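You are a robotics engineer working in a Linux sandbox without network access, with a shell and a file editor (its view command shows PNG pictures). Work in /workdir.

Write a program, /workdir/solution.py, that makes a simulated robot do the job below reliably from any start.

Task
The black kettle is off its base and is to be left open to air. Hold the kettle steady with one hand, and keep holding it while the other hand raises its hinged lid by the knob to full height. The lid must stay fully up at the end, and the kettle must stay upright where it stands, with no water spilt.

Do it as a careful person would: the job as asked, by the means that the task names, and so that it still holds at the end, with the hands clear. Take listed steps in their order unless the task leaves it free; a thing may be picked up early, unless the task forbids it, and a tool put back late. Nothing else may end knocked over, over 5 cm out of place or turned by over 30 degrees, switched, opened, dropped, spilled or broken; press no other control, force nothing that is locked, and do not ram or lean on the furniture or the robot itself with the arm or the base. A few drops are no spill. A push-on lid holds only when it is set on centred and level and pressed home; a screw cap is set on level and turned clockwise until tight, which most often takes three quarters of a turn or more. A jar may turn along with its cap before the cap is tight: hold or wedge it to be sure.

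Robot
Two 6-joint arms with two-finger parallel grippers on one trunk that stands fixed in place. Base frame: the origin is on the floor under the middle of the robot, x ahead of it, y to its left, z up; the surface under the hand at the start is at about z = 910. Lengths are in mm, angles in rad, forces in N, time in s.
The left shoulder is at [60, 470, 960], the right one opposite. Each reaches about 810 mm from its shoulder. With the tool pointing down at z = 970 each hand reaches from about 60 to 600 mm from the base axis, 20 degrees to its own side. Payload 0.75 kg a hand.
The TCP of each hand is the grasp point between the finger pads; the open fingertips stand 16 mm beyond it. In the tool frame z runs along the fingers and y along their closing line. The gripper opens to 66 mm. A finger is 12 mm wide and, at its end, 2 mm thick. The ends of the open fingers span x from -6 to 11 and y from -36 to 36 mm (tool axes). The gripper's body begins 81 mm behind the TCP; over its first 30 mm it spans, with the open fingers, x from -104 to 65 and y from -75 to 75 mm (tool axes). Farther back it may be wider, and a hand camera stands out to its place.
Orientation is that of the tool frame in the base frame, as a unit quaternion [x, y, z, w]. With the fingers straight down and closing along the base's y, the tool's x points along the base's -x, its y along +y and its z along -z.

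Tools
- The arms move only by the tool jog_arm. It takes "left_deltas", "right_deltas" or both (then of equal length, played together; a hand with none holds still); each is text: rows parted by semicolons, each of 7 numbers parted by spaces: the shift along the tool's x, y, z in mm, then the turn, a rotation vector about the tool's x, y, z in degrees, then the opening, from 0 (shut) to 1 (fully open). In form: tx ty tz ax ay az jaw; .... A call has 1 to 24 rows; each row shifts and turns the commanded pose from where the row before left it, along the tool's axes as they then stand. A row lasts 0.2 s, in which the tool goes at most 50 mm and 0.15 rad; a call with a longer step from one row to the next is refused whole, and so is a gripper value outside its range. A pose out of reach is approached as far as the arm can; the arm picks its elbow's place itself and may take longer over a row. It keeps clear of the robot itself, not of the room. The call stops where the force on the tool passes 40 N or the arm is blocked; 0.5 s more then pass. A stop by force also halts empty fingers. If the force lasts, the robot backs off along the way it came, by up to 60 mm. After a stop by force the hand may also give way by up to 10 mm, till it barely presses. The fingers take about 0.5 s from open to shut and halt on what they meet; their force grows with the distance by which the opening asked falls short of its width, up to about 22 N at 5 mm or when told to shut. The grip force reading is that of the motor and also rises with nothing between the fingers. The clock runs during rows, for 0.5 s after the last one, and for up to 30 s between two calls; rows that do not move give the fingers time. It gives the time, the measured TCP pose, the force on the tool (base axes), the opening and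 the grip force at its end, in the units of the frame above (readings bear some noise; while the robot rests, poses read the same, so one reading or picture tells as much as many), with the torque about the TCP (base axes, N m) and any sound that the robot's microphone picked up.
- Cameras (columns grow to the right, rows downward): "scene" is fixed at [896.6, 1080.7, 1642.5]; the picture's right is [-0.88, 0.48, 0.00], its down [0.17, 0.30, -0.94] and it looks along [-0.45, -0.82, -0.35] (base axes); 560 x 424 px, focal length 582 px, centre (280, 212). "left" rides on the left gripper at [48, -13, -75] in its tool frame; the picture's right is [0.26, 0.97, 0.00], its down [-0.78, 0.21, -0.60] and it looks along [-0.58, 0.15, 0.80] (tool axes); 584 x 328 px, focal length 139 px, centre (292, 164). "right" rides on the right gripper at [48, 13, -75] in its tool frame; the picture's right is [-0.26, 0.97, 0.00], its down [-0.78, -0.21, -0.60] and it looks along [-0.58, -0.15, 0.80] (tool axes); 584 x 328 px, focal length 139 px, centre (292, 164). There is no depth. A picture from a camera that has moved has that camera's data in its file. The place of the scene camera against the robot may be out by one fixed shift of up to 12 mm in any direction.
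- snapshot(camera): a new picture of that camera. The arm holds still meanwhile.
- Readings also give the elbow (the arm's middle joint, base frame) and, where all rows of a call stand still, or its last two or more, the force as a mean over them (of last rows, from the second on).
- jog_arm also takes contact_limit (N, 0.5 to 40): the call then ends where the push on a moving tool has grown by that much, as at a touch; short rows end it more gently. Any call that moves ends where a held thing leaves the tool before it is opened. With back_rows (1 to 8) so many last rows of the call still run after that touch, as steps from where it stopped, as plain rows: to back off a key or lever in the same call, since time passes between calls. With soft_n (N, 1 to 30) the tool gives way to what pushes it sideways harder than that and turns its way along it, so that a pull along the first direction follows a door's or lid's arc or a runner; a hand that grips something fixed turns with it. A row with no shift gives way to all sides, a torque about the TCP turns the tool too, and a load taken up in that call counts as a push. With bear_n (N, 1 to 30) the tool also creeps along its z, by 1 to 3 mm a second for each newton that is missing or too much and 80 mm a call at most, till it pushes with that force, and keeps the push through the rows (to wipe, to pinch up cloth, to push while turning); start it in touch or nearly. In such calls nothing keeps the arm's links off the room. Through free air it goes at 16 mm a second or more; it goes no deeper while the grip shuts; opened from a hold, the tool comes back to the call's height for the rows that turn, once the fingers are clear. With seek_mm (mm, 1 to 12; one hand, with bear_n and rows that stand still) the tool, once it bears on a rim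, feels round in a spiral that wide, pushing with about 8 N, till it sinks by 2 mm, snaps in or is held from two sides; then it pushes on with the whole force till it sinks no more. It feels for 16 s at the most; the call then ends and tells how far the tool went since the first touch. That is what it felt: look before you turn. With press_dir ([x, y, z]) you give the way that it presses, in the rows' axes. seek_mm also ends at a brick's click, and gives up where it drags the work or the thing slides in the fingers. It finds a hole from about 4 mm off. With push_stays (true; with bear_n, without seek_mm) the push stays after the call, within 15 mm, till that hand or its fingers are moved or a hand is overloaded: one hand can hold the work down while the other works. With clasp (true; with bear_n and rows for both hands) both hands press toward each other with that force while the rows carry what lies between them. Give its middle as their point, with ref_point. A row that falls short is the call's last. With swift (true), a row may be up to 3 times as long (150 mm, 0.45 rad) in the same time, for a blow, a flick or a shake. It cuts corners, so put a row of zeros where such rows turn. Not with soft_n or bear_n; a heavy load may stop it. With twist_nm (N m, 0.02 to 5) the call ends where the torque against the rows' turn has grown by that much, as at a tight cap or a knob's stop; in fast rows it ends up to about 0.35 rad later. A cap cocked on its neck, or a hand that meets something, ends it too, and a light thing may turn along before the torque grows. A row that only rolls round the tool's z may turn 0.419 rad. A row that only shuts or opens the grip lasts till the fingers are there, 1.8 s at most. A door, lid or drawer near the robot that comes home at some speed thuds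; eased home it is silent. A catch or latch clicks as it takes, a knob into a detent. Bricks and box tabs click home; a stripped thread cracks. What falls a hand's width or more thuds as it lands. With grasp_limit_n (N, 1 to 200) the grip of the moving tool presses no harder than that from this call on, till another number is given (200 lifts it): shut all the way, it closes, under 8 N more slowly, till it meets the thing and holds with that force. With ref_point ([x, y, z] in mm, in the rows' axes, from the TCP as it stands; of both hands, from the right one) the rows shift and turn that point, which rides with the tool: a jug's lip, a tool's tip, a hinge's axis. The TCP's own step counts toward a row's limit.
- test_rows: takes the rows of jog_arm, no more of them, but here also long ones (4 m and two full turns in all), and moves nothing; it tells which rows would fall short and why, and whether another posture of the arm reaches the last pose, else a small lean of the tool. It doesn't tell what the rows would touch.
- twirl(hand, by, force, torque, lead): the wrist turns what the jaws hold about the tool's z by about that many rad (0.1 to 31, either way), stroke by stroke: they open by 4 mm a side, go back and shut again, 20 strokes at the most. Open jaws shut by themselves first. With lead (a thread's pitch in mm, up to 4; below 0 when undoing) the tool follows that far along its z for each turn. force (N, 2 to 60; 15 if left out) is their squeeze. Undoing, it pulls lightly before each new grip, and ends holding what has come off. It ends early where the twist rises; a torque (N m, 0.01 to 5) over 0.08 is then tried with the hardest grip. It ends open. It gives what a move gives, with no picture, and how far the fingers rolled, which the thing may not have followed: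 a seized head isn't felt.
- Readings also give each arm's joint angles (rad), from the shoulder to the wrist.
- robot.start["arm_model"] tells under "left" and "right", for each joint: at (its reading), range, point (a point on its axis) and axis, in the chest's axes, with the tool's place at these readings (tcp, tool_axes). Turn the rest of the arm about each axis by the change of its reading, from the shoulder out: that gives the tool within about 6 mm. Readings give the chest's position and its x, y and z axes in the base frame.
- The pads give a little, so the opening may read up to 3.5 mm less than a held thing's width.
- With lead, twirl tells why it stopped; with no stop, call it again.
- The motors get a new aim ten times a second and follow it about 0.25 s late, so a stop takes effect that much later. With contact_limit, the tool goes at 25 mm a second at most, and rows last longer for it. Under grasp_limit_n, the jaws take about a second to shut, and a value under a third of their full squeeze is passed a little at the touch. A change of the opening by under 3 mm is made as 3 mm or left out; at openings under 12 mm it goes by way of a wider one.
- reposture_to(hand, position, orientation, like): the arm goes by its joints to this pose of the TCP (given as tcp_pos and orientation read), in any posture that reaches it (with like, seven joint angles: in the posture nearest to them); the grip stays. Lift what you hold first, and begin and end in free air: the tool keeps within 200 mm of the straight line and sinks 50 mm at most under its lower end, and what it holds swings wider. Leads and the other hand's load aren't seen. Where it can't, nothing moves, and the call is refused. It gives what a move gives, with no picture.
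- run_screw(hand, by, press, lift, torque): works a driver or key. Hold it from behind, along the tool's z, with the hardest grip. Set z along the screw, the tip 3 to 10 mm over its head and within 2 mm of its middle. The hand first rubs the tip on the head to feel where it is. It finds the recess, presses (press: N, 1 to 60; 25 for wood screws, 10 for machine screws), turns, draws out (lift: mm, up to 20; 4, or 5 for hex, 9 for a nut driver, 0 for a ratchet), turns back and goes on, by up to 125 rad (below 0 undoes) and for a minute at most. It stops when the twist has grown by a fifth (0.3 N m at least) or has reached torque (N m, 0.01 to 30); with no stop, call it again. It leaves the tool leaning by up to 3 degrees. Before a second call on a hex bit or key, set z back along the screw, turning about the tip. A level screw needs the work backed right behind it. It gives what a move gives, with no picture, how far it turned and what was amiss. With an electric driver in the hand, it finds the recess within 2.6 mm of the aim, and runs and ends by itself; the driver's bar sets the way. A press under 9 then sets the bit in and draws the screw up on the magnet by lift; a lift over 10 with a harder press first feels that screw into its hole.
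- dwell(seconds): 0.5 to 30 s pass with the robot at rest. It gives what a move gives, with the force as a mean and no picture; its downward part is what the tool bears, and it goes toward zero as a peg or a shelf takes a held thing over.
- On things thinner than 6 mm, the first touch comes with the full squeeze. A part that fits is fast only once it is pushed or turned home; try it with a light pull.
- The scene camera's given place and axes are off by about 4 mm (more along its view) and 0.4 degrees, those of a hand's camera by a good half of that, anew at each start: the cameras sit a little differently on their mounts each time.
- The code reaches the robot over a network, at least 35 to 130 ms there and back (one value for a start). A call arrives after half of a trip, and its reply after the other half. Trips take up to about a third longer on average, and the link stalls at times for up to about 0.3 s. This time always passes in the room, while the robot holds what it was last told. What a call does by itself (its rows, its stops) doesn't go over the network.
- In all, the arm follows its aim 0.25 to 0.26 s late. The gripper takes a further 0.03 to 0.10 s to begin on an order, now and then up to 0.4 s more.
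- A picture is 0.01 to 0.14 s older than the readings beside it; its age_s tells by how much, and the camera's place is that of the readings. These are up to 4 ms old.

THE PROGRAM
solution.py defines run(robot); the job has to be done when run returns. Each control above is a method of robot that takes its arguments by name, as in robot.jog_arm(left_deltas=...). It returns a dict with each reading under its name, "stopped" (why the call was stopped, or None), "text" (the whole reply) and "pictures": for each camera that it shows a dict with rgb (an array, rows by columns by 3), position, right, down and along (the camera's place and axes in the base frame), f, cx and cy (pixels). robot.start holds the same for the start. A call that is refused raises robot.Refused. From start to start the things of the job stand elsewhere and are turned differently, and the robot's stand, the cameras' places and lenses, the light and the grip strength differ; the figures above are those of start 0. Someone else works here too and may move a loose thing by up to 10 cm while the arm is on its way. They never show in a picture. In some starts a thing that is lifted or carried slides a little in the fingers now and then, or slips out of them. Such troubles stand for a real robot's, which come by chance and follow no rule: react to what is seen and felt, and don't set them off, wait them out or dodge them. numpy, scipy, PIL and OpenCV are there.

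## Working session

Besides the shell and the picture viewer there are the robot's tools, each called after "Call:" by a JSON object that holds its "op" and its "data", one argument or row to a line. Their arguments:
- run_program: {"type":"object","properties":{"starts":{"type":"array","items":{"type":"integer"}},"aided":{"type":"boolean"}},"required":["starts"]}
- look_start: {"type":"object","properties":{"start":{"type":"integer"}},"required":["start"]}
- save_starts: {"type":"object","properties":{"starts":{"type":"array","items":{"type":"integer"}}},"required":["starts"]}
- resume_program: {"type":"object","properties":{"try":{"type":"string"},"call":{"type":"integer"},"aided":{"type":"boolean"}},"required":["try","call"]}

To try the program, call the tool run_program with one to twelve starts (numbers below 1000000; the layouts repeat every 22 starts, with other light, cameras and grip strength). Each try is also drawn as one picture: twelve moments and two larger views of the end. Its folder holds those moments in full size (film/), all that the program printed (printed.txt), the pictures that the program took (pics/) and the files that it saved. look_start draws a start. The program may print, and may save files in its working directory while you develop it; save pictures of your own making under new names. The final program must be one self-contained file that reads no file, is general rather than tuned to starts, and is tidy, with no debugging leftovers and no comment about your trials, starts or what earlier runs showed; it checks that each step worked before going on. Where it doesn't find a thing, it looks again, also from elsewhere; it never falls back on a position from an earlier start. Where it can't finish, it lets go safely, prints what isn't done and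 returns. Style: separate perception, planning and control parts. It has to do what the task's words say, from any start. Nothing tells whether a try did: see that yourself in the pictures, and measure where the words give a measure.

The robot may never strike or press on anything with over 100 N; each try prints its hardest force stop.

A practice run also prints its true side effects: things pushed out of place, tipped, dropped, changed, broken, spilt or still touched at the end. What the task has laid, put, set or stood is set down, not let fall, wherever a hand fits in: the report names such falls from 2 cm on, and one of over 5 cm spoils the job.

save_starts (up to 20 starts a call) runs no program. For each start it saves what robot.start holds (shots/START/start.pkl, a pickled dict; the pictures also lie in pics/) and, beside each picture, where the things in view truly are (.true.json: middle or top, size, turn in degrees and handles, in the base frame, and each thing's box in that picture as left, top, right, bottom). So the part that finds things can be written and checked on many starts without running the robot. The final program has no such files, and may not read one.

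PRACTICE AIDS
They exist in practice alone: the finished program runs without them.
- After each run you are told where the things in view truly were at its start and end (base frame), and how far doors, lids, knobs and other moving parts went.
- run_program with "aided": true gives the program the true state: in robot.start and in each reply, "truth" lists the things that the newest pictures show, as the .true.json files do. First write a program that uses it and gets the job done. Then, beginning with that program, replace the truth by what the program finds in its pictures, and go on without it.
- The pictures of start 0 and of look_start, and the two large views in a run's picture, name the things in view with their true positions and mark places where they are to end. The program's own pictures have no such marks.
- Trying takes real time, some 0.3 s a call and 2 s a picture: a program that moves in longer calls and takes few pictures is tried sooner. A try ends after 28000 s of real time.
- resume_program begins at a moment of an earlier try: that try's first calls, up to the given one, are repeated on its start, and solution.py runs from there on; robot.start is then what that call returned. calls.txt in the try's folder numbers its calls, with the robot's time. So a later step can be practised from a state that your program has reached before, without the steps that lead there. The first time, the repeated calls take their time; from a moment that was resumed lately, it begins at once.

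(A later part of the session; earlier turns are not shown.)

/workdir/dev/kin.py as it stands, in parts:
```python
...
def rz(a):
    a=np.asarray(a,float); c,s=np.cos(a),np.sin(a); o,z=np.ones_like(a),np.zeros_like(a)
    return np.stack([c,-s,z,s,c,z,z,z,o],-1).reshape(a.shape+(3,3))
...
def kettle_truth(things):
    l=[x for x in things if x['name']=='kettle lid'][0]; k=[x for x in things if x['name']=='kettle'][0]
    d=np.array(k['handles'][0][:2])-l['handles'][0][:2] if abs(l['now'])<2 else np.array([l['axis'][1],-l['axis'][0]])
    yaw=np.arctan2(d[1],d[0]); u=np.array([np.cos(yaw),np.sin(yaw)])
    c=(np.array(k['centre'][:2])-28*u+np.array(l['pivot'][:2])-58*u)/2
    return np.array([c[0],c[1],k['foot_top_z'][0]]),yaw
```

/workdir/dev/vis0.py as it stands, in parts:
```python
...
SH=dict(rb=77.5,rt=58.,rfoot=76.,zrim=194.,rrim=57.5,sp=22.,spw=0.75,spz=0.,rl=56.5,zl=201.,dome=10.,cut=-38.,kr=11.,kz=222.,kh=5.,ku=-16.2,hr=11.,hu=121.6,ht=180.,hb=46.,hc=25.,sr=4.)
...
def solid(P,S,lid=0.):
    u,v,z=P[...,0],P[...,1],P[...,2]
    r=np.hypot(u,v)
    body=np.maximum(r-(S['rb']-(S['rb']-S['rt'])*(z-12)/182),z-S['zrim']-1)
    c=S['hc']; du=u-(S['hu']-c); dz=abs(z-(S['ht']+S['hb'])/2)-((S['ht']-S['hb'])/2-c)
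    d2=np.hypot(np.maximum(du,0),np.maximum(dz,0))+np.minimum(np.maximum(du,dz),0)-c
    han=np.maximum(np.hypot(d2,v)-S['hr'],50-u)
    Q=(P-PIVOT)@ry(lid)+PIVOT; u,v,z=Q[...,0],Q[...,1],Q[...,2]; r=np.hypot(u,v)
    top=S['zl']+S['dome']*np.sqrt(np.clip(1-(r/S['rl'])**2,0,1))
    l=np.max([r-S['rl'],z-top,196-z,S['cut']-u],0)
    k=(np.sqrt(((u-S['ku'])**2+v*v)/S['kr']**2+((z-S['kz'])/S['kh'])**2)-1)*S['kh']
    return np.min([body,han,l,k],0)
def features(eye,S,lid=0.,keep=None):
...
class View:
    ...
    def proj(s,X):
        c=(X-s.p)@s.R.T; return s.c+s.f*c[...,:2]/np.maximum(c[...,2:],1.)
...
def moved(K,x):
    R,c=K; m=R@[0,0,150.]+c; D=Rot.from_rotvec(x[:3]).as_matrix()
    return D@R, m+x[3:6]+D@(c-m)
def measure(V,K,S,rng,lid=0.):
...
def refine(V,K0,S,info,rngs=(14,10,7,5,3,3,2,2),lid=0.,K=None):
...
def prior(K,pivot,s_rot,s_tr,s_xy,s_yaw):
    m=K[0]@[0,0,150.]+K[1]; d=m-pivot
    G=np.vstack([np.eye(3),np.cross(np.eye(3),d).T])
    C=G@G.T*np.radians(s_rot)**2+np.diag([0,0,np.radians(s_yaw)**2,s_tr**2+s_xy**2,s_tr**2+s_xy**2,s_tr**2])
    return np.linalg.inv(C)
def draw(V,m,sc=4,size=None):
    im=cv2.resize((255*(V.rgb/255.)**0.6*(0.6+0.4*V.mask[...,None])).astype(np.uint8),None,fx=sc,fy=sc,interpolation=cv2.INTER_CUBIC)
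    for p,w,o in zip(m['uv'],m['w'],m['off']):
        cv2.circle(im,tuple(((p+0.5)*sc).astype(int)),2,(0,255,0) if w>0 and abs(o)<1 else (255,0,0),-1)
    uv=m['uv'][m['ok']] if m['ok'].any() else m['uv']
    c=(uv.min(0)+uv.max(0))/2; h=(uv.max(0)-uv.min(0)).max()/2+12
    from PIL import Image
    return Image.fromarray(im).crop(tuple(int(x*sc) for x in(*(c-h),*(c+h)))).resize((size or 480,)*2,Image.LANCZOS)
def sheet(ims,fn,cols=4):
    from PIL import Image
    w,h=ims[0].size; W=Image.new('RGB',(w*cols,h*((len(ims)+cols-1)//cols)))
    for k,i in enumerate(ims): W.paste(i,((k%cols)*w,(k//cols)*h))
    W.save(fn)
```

View /workdir/dev/m.png

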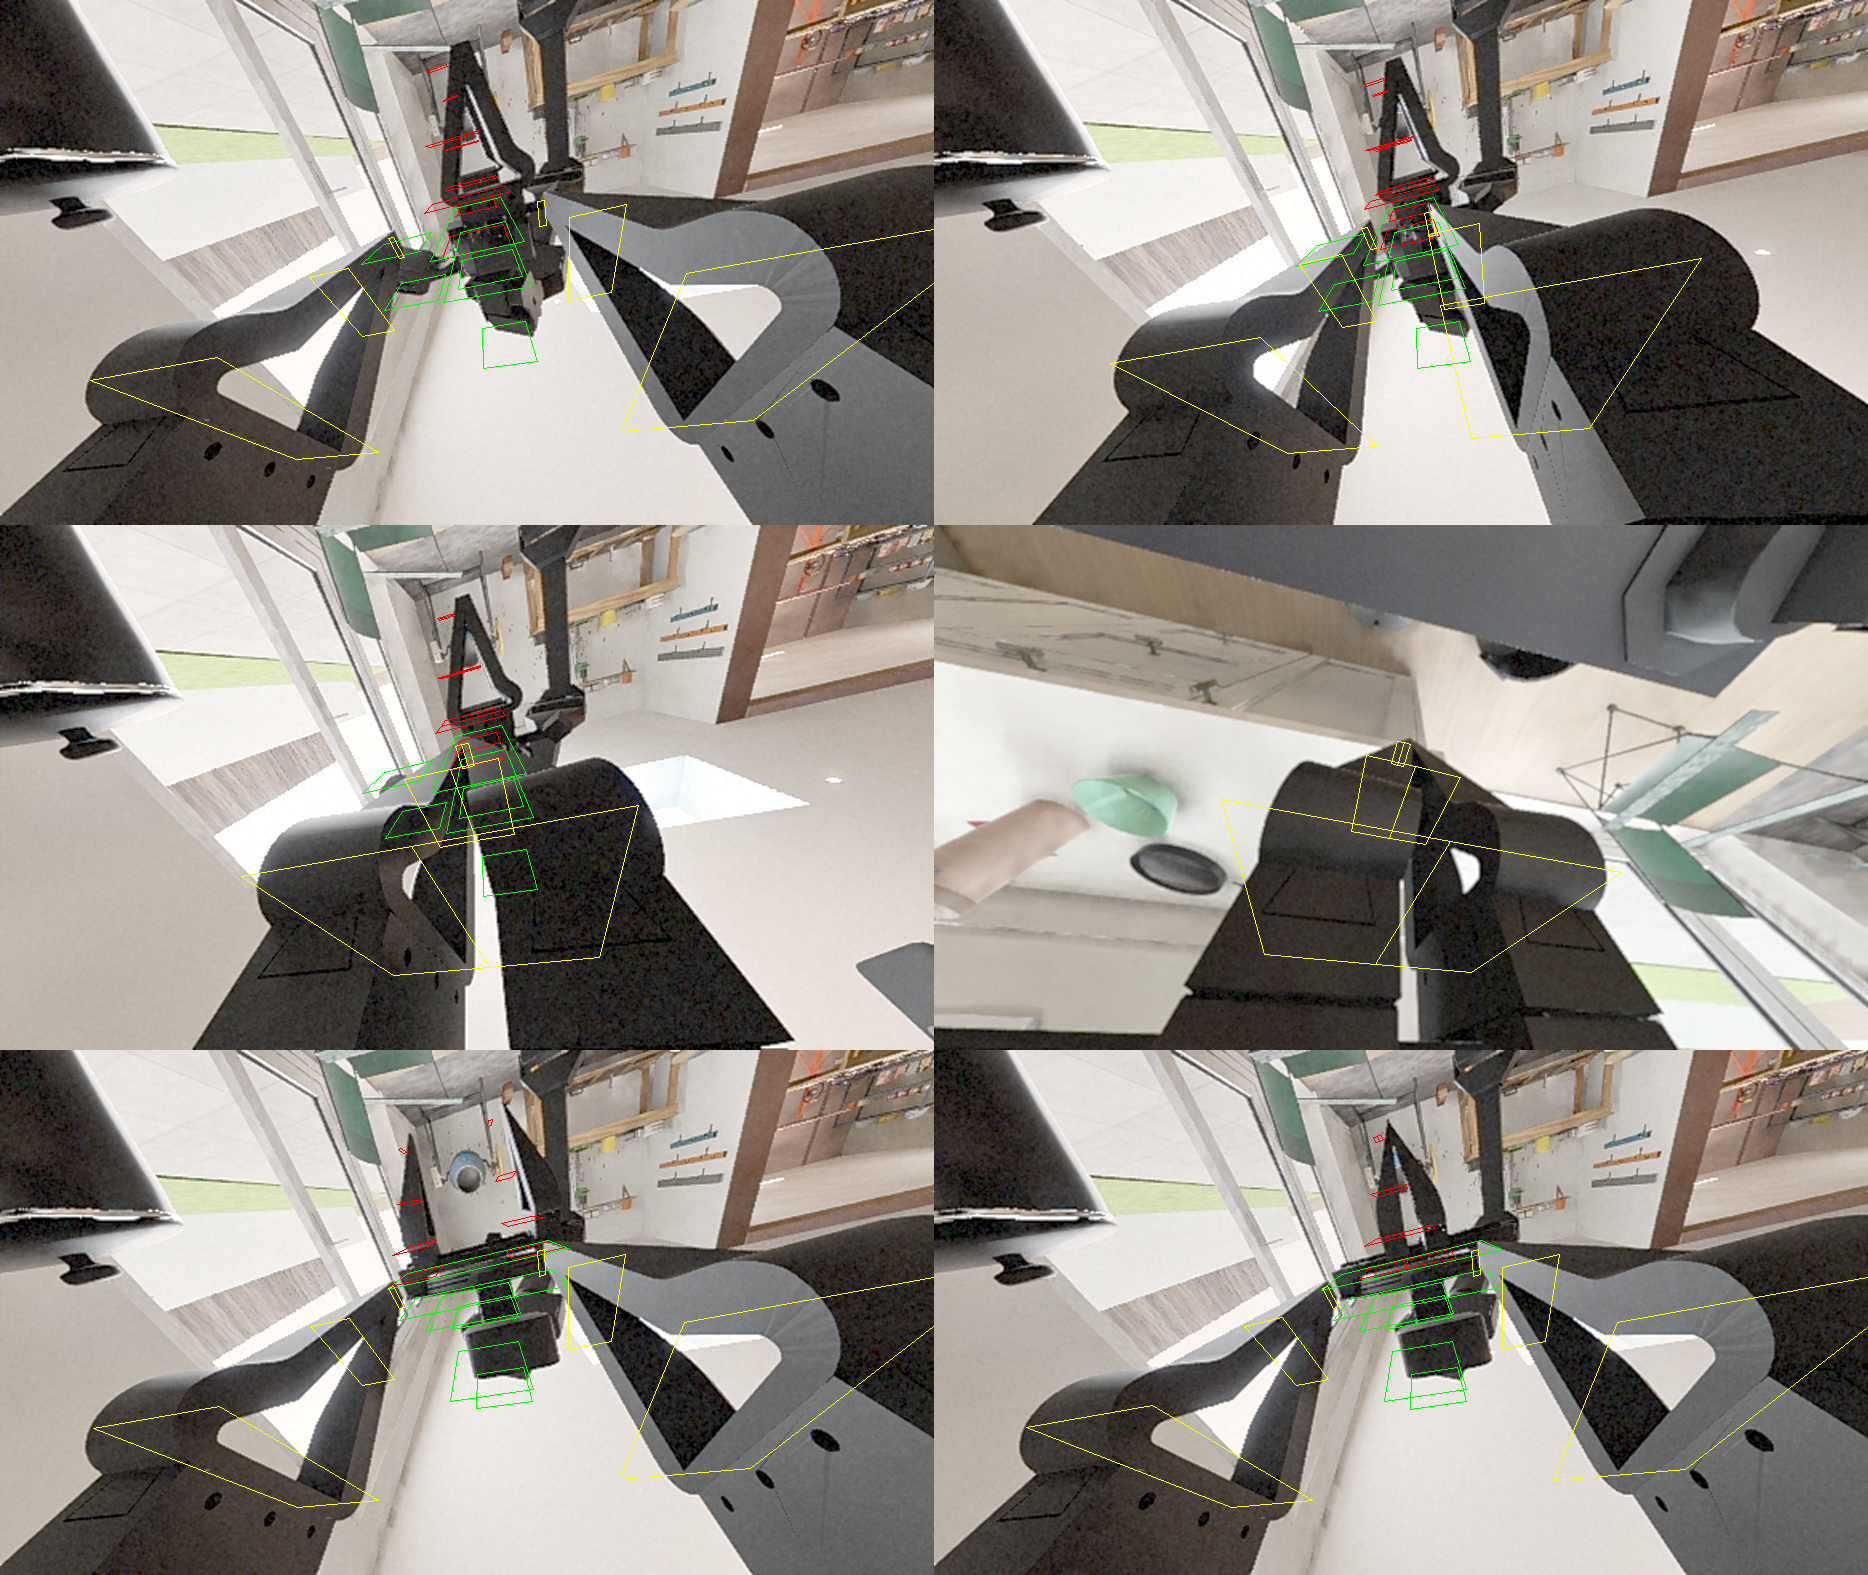

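```bash
cd /workdir; cat >> dev/vis0.py <<'E'
FINGER=np.array([(17,-6,8,0,3),(0,-10,12,0,9),(-30,-18,19,2,20),(-44,-22,25,3,25),(-56,-25,25,4,26),(-70,-26,18,4,26)],float)
def mask_fingers(V,tcp,Rt,width):
    m=np.ones(V.g.shape,np.uint8)
    for g in(1,-1):
        C=np.array([[(x,g*(width/2+y),z) for x in(x0,x1) for y in(y0,y1)] for z,x0,x1,y0,y1 in FINGER])
        uv=np.clip(V.proj(C@Rt.T+tcp),-5000,5000)
        for a,b in zip(uv,uv[1:]): cv2.fillConvexPoly(m,cv2.convexHull(np.vstack([a,b]).round().astype(np.int32)),0)
    V.mask=cv2.erode(m,np.ones((5,5),np.uint8)).astype(np.float32)
def load(fn):
    import pickle
    out=[]
    for r in pickle.load(open(fn,'rb')):
        if 'left_tcp_pos' in r: last=r
        for cam,p in r.get('pictures',{}).items():
            V=View(p); V.cam=cam; V.r=last
            if cam!='scene':
                V.tcp=np.array(last[cam+'_tcp_pos']); V.Rt=Rot.from_quat(last[cam+'_orientation']).as_matrix()
                mask_fingers(V,V.tcp,V.Rt,last[cam+'_gripper_width'])
            out.append(V)
    return out
E
cat > dev/t2.py <<'E'
import sys; sys.path.insert(0,'/workdir/dev')
from vis0 import *
import pickle,json
np.set_printoptions(precision=1,suppress=True,linewidth=200)
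c,yaw=kettle_truth(json.load(open('shots/10/pics/000_scene.true.json'))['things'])
K0=(rz(yaw),c); ims=[]
for V in load('runs/004_start10/log.pkl'):
        if V.cam=='scene': continue
        tcp,Rt=V.tcp,V.Rt
        K,m=refine(V,K0,SH,prior(K0,tcp,4,6,0,0),rngs=(20,20,14,14,10,7,5,3,3,2,2))
        D=K0[0]@K[0].T; true_tcp=D@(tcp-K[1])+K0[1]
        rv=np.degrees(Rot.from_matrix(D).as_rotvec())
        print(V.cam,'rot base',rv,'tool',Rt.T@rv,'tcp err',true_tcp-tcp,'tool',Rt.T@(true_tcp-tcp),np.array(V.r[V.cam+'_joint angles']))
        ims.append(draw(V,m,size=380))
sheet(ims,'dev/m.png',5)
E
python3 dev/t2.py
```

```text
left rot base [ 1.2 -0.4 -2.3] tool [0.5 0.6 2.5] tcp err [ 2.6  7.2 -3.4] tool [5.  6.7 0.4] [ 0.9  0.5  0.   0.4 -0.   1.5 -0. ]
left rot base [-0.7 -1.7 -2.7] tool [ 0.8 -1.1  2.9] tcp err [ 1.1  7.6 -1.4] tool [ 6.   3.1 -3.8] [ 0.6  0.5  0.   0.5  0.4  1.5 -0.5]
left rot base [-2.6 -3.6 -2.1] tool [-1.3  3.2  3.4] tcp err [6.7 0.3 6.4] tool [ 8.1 -2.8 -3.5] [ 0.6  0.5  0.   0.5 -2.7 -1.5 -0. ]
left rot base [ 0.9  0.7 -2.7] tool [-1.5 -2.1  1.4] tcp err [3.  3.5 3.4] tool [ 2.7 -2.9 -4.2] [0.7 0.5 0.  0.8 0.5 1.1 3. ]
right rot base [-0.5 -0.5  2.9] tool [-1.3 -0.  -2.7] tcp err [ 1.4  2.2 -1.4] tool [-1.1  0.6  2.7] [0.8 0.2 0.  0.7 0.  1.6 0. ]
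right rot base [ 0.2 -0.7  2.4] tool [-1.2 -0.6 -2.1] tcp err [ 2.3  1.8 -2.6] tool [-0.7 -0.4  3.9] [0.8 0.3 0.  0.8 0.  1.4 0. ]
right rot base [ 1.5 -1.4 -0.2] tool [ 0.7 -1.9 -0.4] tcp err [-0.1  2.2  0.2] tool [-1.6  0.8  1.3] [ 0.6  0.3  0.   0.9  0.5  1.3 -0.6]
right rot base [ 2.  -1.7  1.8] tool [-0.7  2.4 -1.9] tcp err [-0.1  0.3 -1.5] tool [-0.6 -0.6  1.2] [0.6 0.3 0.  0.9 0.5 1.3 2. ]
right rot base [ 1.8 -3.6  1.8] tool [-1.8  2.3 -3.3] tcp err [ 0.1 -0.7  1. ] tool [ 0.1  0.5 -1.2] [0.6 0.3 0.  1.1 0.5 1.1 1.9]
right rot base [-0.3 -0.4  3. ] tool [-1.4 -0.  -2.7] tcp err [ 1.8  2.9 -1.2] tool [-1.9  0.7  3. ] [0.8 0.2 0.  0.7 0.  1.6 0. ]
```

View /workdir/dev/m.png

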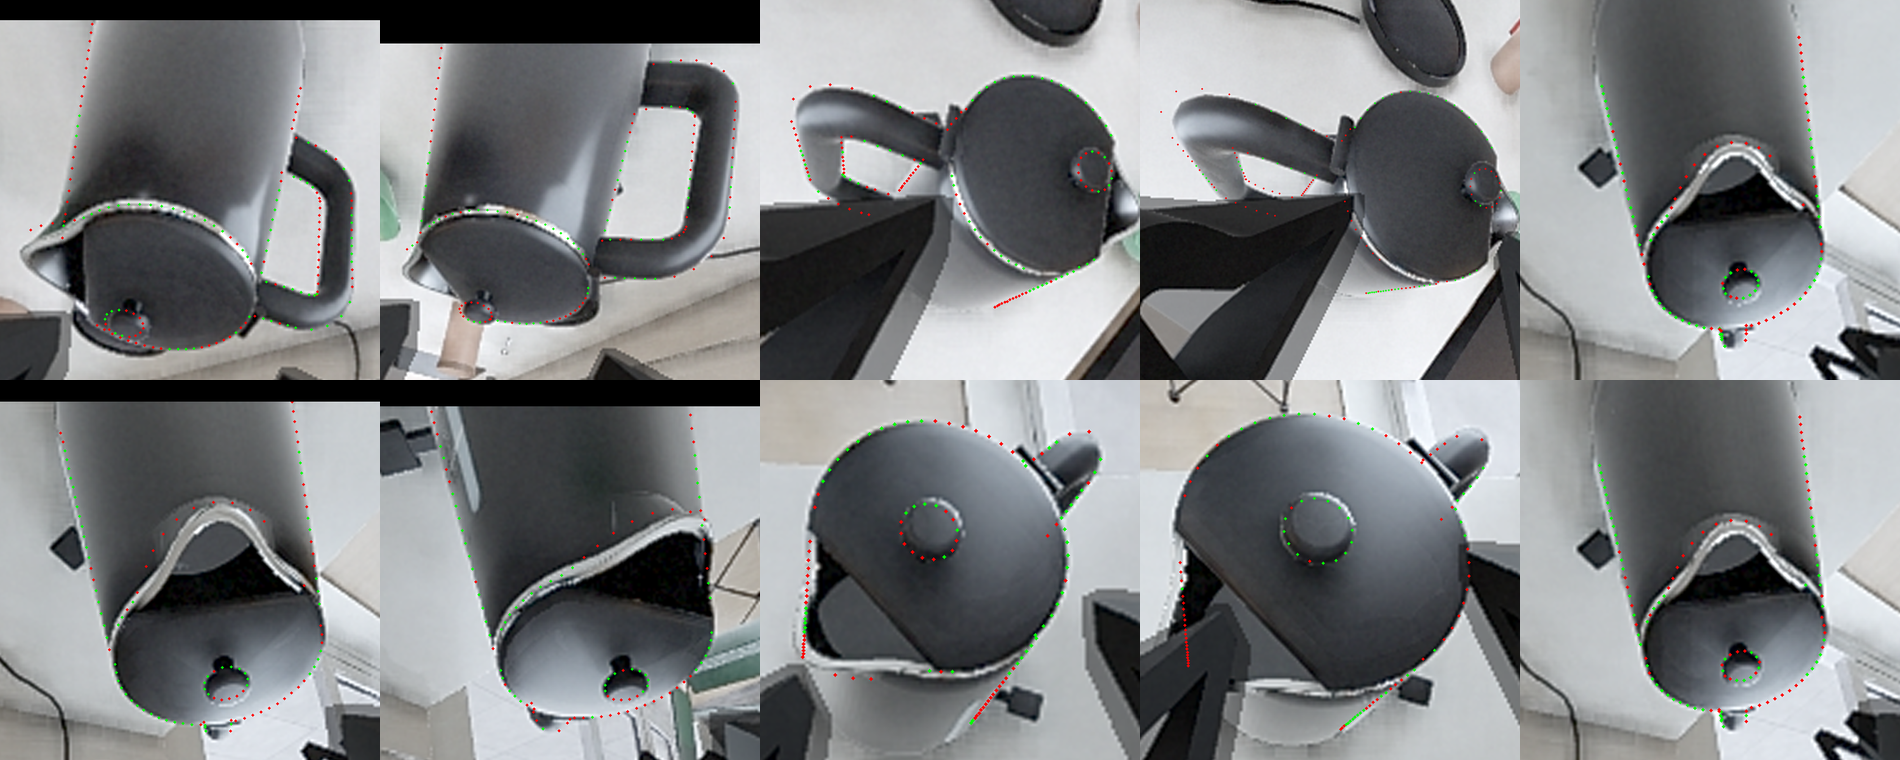

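```bash
cd /workdir; cat > dev/calib.py <<'E'
import sys; sys.path.insert(0,'/workdir/dev')
from vis0 import *
import pickle,json
np.set_printoptions(precision=1,suppress=True,linewidth=200)
def truthK(s):
    c,yaw=kettle_truth(json.load(open(f'shots/{s%22}/pics/000_scene.true.json'))['things']); return (rz(yaw),c)
D=[]
for s in range(40):
    V=View(pickle.load(open(f'shots/{s}/start.pkl','rb'))['pictures']['scene']); K0=truthK(s)
    D.append([V,K0,prior(K0,V.p,0.4,8,0,0),K0,f'scene{s}'])
for fn,s in (('runs/004_start10/log.pkl',10),('runs/006_start9/log.pkl',9)):
    for V in load(fn)[:(None if s==10 else 1)]:
        if V.cam!='scene': K0=truthK(s); D.append([V,K0,prior(K0,V.tcp,3,4,0,0),K0,V.cam])
S=dict(SH); S.update(spp=1.3,spw=0.7,sp=21.)
keys=[k for k in S if k not in('cut','sr','kz','ku')]
for rnd in range(7):
    H=np.eye(len(keys))*np.array([20. if k in('spw','spp') else 0.1 for k in keys]); g=np.zeros(len(keys)); tot=[]
    for d in D:
        V,K0,info,K,name=d
        K,m=refine(V,K0,S,info,rngs=(12,12,9,7,5,3,3) if rnd in(0,2) else (4,3),K=K); d[3]=K
        m=measure(V,K,S,3 if rnd<4 else 2); tgt=m['uv']+m['n']*m['off'][:,None]
        def f(x,S2):
            K2=moved(K,x); P=features(m['eye'],S2,keep=m['idx'])[0]
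            return ((V.proj(P@K2[0].T+K2[1])-tgt)*m['n']).sum(1)
        r=f(np.zeros(6),S); Jp=np.stack([(f(np.eye(6)[i]*1e-4,S)-r)/1e-4 for i in range(6)],1)
        Js=np.stack([(f(np.zeros(6),{**S,k:S[k]+1e-3})-r)/1e-3 for k in keys],1)
        w=m['w']/(1+(r/1.)**2)**2
        x0=np.r_[Rot.from_matrix(K[0]@K0[0].T).as_rotvec(),K[0]@[0,0,150.]+K[1]-K0[0]@[0,0,150.]-K0[1]]
        A=Jp.T@(Jp*w[:,None])+info; B=Jp.T@(Js*w[:,None]); Ai=np.linalg.inv(A)
        H+=Js.T@(Js*w[:,None])-B.T@Ai@B; g+=Js.T@(w*r)-B.T@Ai@(Jp.T@(w*r)+info@x0)
        tot.append(((m['w']>0)&(abs(m['off'])<0.7)).sum()/m['ok'].sum())
    dx=-np.linalg.solve(H,g)
    for k,x in zip(keys,dx): S[k]+=x*1.2
    print(np.mean(tot[:40]).round(3),np.mean(tot[40:]).round(3),{k:round(float(v),2) for k,v in S.items()})
pickle.dump(S,open('dev/shape.pkl','wb'))
ims=[draw(d[0],measure(d[0],d[3],S,2),size=380,sc=4) for d in D[40:49]+D[-1:]+[D[i] for i in(9,3,2,23,21)]]
sheet(ims,'dev/m.png',5)
for V,K0,info,K,name in D[40:]:
        Dm=K0[0]@K[0].T; e=Dm@(V.tcp-K[1])+K0[1]-V.tcp; rv=np.degrees(Rot.from_matrix(Dm).as_rotvec())
        print(V.cam,'rot base',rv,'tool',V.Rt.T@rv,'tcp err',e,'tool',V.Rt.T@e)
E
time python3 dev/calib.py
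```

```text
0.48 0.43 {'rb': 78.01, 'rt': 58.43, 'rfoot': 76.0, 'zrim': 194.42, 'rrim': 58.16, 'sp': 20.59, 'spw': 0.68, 'spz': 0.67, 'rl': 57.13, 'zl': 200.15, 'dome': 10.18, 'cut': -38.0, 'kr': 11.06, 'kz': 222.0, 'kh': 5.18, 'ku': -16.2, 'hr': 11.02, 'hu': 122.42, 'ht': 179.53, 'hb': 43.16, 'hc': 26.75, 'sr': 4.0, 'spp': 1.37}
0.526 0.457 {'rb': 78.29, 'rt': 58.66, 'rfoot': 76.0, 'zrim': 194.63, 'rrim': 58.52, 'sp': 20.39, 'spw': 0.66, 'spz': 1.12, 'rl': 57.66, 'zl': 199.42, 'dome': 10.54, 'cut': -38.0, 'kr': 11.09, 'kz': 222.0, 'kh': 5.27, 'ku': -16.2, 'hr': 10.97, 'hu': 122.98, 'ht': 179.27, 'hb': 41.52, 'hc': 28.13, 'sr': 4.0, 'spp': 1.46}
0.556 0.477 {'rb': 78.52, 'rt': 58.87, 'rfoot': 76.0, 'zrim': 194.71, 'rrim': 58.83, 'sp': 20.04, 'spw': 0.64, 'spz': 1.0, 'rl': 58.09, 'zl': 198.86, 'dome': 10.71, 'cut': -38.0, 'kr': 11.18, 'kz': 222.0, 'kh': 5.29, 'ku': -16.2, 'hr': 10.93, 'hu': 123.38, 'ht': 179.1, 'hb': 40.69, 'hc': 29.13, 'sr': 4.0, 'spp': 1.55}
0.565 0.494 {'rb': 78.58, 'rt': 58.95, 'rfoot': 76.0, 'zrim': 194.7, 'rrim': 58.94, 'sp': 19.83, 'spw': 0.64, 'spz': 0.96, 'rl': 58.36, 'zl': 198.52, 'dome': 10.71, 'cut': -38.0, 'kr': 11.27, 'kz': 222.0, 'kh': 5.27, 'ku': -16.2, 'hr': 10.89, 'hu': 123.55, 'ht': 179.02, 'hb': 40.36, 'hc': 29.92, 'sr': 4.0, 'spp': 1.61}
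0.53 0.455 {'rb': 78.61, 'rt': 58.96, 'rfoot': 76.0, 'zrim': 194.68, 'rrim': 58.93, 'sp': 19.23, 'spw': 0.63, 'spz': 0.58, 'rl': 58.48, 'zl': 198.38, 'dome': 10.63, 'cut': -38.0, 'kr': 11.3, 'kz': 222.0, 'kh': 5.28, 'ku': -16.2, 'hr': 10.88, 'hu': 123.66, 'ht': 179.0, 'hb': 40.2, 'hc': 30.25, 'sr': 4.0, 'spp': 1.65}
0.534 0.459 {'rb': 78.62, 'rt': 59.03, 'rfoot': 76.0, 'zrim': 194.63, 'rrim': 58.9, 'sp': 18.69, 'spw': 0.63, 'spz': 0.28, 'rl': 58.55, 'zl': 198.37, 'dome': 10.37, 'cut': -38.0, 'kr': 11.32, 'kz': 222.0, 'kh': 5.23, 'ku': -16.2, 'hr': 10.84, 'hu': 123.71, 'ht': 178.93, 'hb': 40.08, 'hc': 30.52, 'sr': 4.0, 'spp': 1.7}
0.536 0.457 {'rb': 78.65, 'rt': 59.07, 'rfoot': 76.0, 'zrim': 194.61, 'rrim': 58.9, 'sp': 18.59, 'spw': 0.63, 'spz': 0.21, 'rl': 58.56, 'zl': 198.31, 'dome': 10.28, 'cut': -38.0, 'kr': 11.3, 'kz': 222.0, 'kh': 5.27, 'ku': -16.2, 'hr': 10.81, 'hu': 123.77, 'ht': 178.83, 'hb': 39.97, 'hc': 30.67, 'sr': 4.0, 'spp': 1.72}
left rot base [ 1.7 -0.2 -0.6] tool [-0.6  1.1  1.3] tcp err [-0.9  1.9 -2.7] tool [3.3 0.5 0.9]
left rot base [ 0.7 -1.9 -1.9] tool [-0.2  0.2  2.8] tcp err [-1.8  5.1  0.1] tool [ 3.8 -0.3 -3.8]
left rot base [-0.3 -0.6  0.1] tool [0.2 0.6 0.2] tcp err [ 0.4 -0.7  0.2] tool [0.7 0.2 0.4]
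left rot base [ 2.1 -0.5 -2.7] tool [-0.2 -2.3  2.6] tcp err [-0.8  1.4  3.7] tool [ 1.3  1.2 -3.6]
right rot base [-0.7 -0.1  2.9] tool [-1.4  0.5 -2.6] tcp err [0.4 0.8 1.9] tool [-1.8  0.3 -1. ]
right rot base [-0.1  0.   2.5] tool [-1.5  0.1 -2. ] tcp err [ 1.8 -0.  -0.5] tool [-0.6 -1.3  1.2]
right rot base [ 1.  -1.2  0.2] tool [ 0.4 -1.3 -0.7] tcp err [-0.4  0.7  2. ] tool [-1.8  0.6 -1. ]
right rot base [ 1.6 -0.9  1.9] tool [ 0.1  2.1 -1.6] tcp err [ 1.7 -0.4  1.8] tool [ 0.4  2.2 -1.2]
right rot base [ 1.4 -3.1  1.9] tool [-1.3  1.9 -3.1] tcp err [ 0.4 -1.3  2.5] tool [ 0.6  1.3 -2.5]
right rot base [-0.5 -0.1  3.2] tool [-1.5  0.3 -2.8] tcp err [0.7 1.2 1.3] tool [-1.9  0.3 -0.2]
right rot base [ 0.4 -1.2 -0. ] tool [ 0.2 -0.4 -1.2] tcp err [ 0.  -0.2  0.7] tool [-0.7 -0.  -0.3]
real	0m15.077s
user	0m15.014s
sys	0m0.231s
```

View /workdir/dev/m.png

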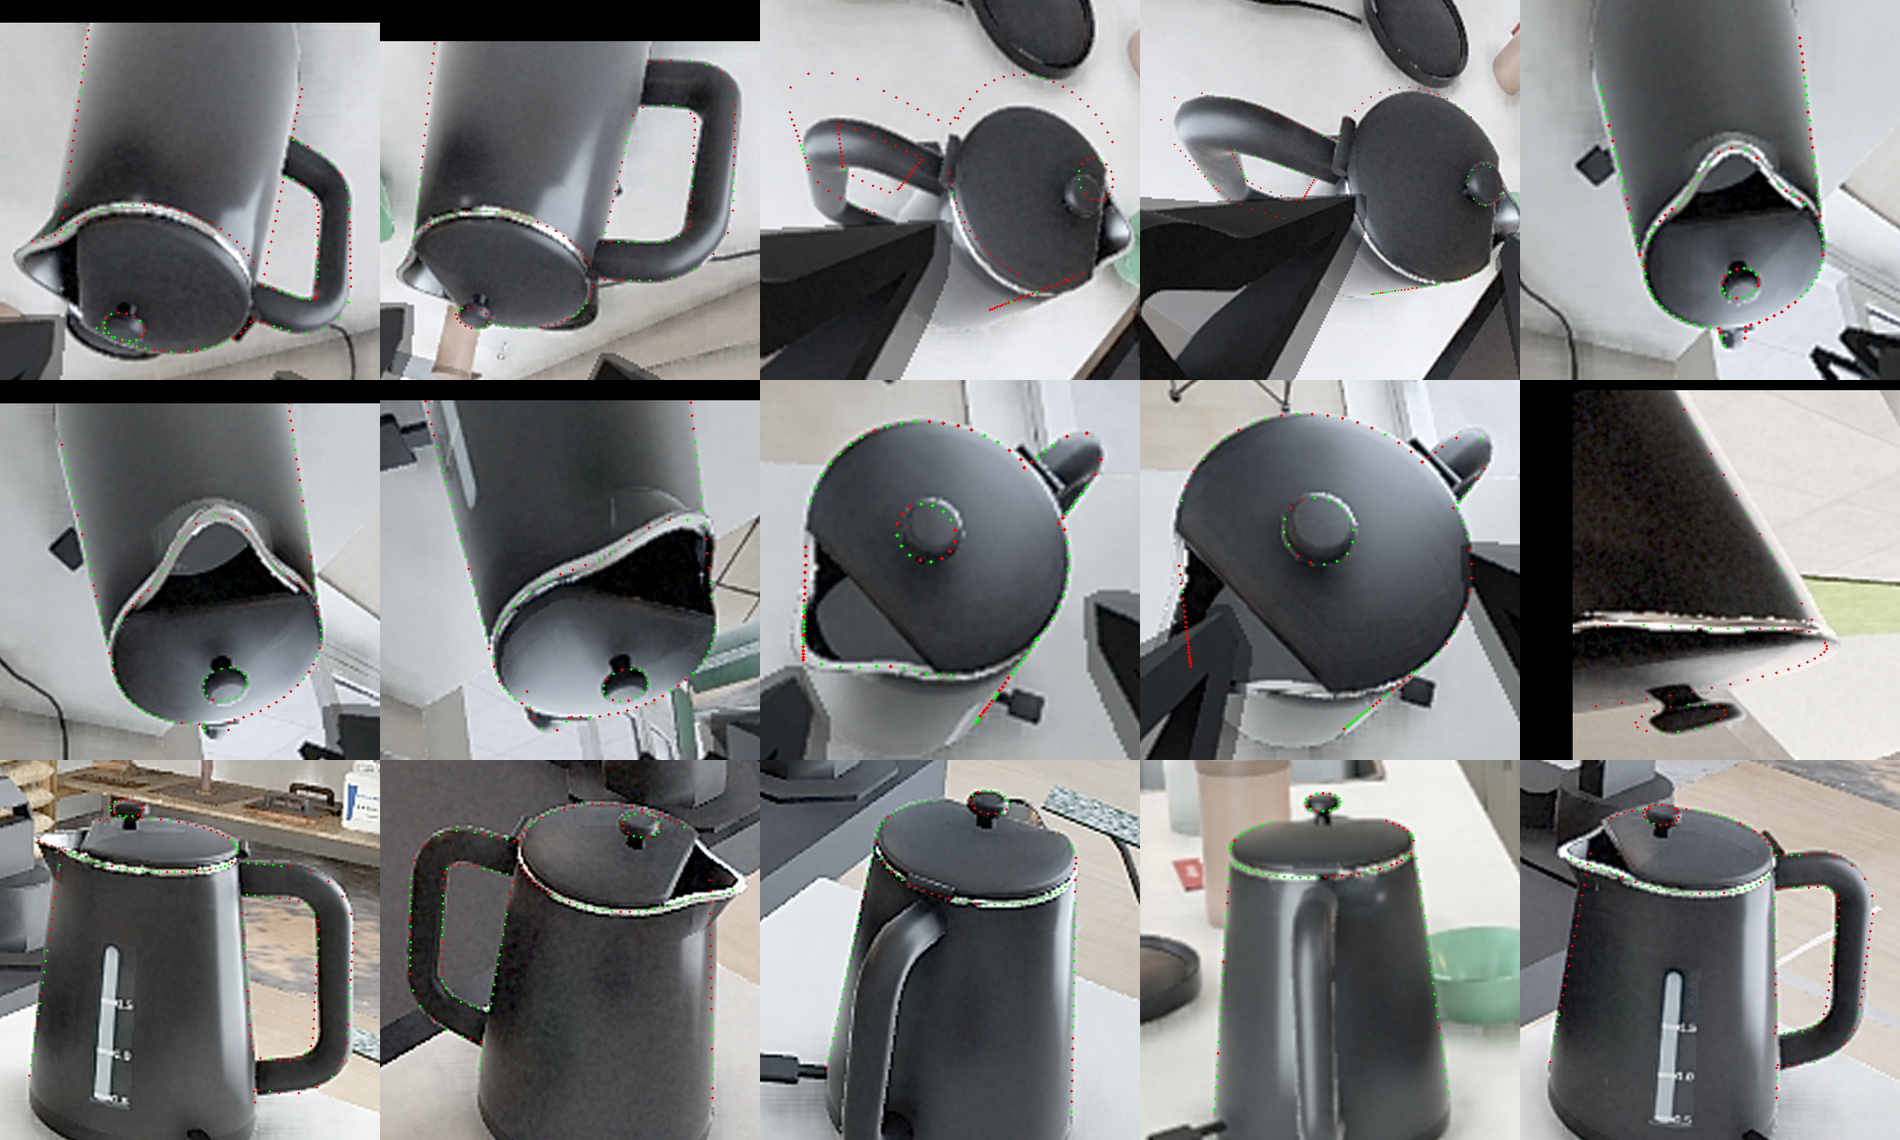

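```bash
cd /workdir; python3 - <<'E'
import re
s=open('dev/vis0.py').read()
s=s.replace("z-S['zrim']-1)\n","np.maximum(z-S['zrim']-1,1-z))\n")
s=s.replace("""    for p,w,o in zip(m['uv'],m['w'],m['off']):
        cv2.circle(im,tuple(((p+0.5)*sc).astype(int)),2,(0,255,0) if w>0 and abs(o)<1 else (255,0,0),-1)""","""    for p,w,o,n in zip(m['uv'],m['w'],m['off'],m['n']):
        cv2.circle(im,tuple(((p+0.5)*sc).astype(int)),2,(0,255,0) if w>0 and abs(o)<1 else (255,0,0) if w>0 else (0,80,255),-1)
        if w>0: cv2.line(im,tuple(((p+0.5)*sc).astype(int)),tuple(((p+n*o+0.5)*sc).astype(int)),(255,255,0),1)""")
open('dev/vis0.py','w').write(s)
s=open('dev/calib.py').read()
s=s.replace("rngs=(12,12,9,7,5,3,3) if rnd in(0,2)","rngs=((20,20,16,12,9,7,5,3,3) if 'scene' not in name else (12,12,9,7,5,3,3)) if rnd in(0,2)")
s=s.replace("S=dict(SH); S.update(spp=1.3,spw=0.7,sp=21.)","S=pickle.load(open('dev/shape.pkl','rb'))")
s=s.replace("size=380,sc=4) for d in D[40:49]+D[-1:]+[D[i] for i in(9,3,2,23,21)]]","size=620,sc=6) for d in [D[i] for i in(40,41,42,46,9,21)]]").replace("'dev/m.png',5","'dev/m.png',3")
open('dev/calib.py','w').write(s)
E
python3 dev/calib.py | tail -13
```

```text
0.53 0.488 {'rb': 78.61, 'rt': 59.24, 'rfoot': 77.11, 'zrim': 194.69, 'rrim': 59.21, 'sp': 17.5, 'spw': 0.63, 'spz': -0.13, 'rl': 58.59, 'zl': 198.11, 'dome': 10.66, 'cut': -38.0, 'kr': 11.6, 'kz': 222.0, 'kh': 5.23, 'ku': -16.2, 'hr': 10.73, 'hu': 124.2, 'ht': 178.68, 'hb': 39.57, 'hc': 31.67, 'sr': 4.0, 'spp': 1.77}
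0.544 0.488 {'rb': 78.63, 'rt': 59.2, 'rfoot': 77.12, 'zrim': 194.67, 'rrim': 59.14, 'sp': 17.44, 'spw': 0.64, 'spz': -0.13, 'rl': 58.56, 'zl': 198.04, 'dome': 10.84, 'cut': -38.0, 'kr': 11.66, 'kz': 222.0, 'kh': 5.17, 'ku': -16.2, 'hr': 10.72, 'hu': 124.17, 'ht': 178.67, 'hb': 39.52, 'hc': 31.78, 'sr': 4.0, 'spp': 1.78}
left rot base [ 1.7 -0.  -0.8] tool [-0.4  1.2  1.3] tcp err [-0.4  2.2 -2.8] tool [3.3 1.1 1. ]
left rot base [ 0.5 -1.7 -1.7] tool [-0.1 -0.   2.4] tcp err [-2.3  4.5 -0.4] tool [ 3.9 -0.9 -3.2]
left rot base [-3.8 -3.9  1.2] tool [0.1 5.5 1.1] tcp err [2.4 1.8 2.1] tool [ 2.  -2.1 -2.3]
left rot base [ 2.  -0.4 -2.8] tool [-0.4 -2.3  2.5] tcp err [-0.7  1.4  3.3] tool [ 1.2  1.  -3.3]
right rot base [-0.8  0.   2.9] tool [-1.4  0.6 -2.6] tcp err [0.5 1.  2.5] tool [-2.3  0.4 -1.3]
right rot base [-0.2  0.2  2.2] tool [-1.4  0.3 -1.7] tcp err [ 1.6  0.3 -0.1] tool [-1.  -0.9  0.9]
right rot base [ 0.9 -1.2  0.3] tool [ 0.4 -1.3 -0.8] tcp err [-0.2  0.4  2. ] tool [-1.6  0.4 -1.3]
right rot base [ 1.5 -0.9  1.9] tool [ 0.1  2.  -1.6] tcp err [ 1.5 -0.2  1.8] tool [ 0.5  2.  -1.1]
right rot base [ 1.2 -2.5  2. ] tool [-0.7  1.8 -2.8] tcp err [ 1.4 -1.   2.7] tool [ 0.7  2.3 -2.2]
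right rot base [-0.6  0.1  2.9] tool [-1.5  0.5 -2.6] tcp err [0.4 1.5 2.1] tool [-2.3  0.8 -0.8]
right rot base [ 1.8 -0.9 -1. ] tool [ 1.1 -1.8 -0.7] tcp err [ 0.2 -0.3  0.6] tool [-0.5 -0.2 -0.4]
```

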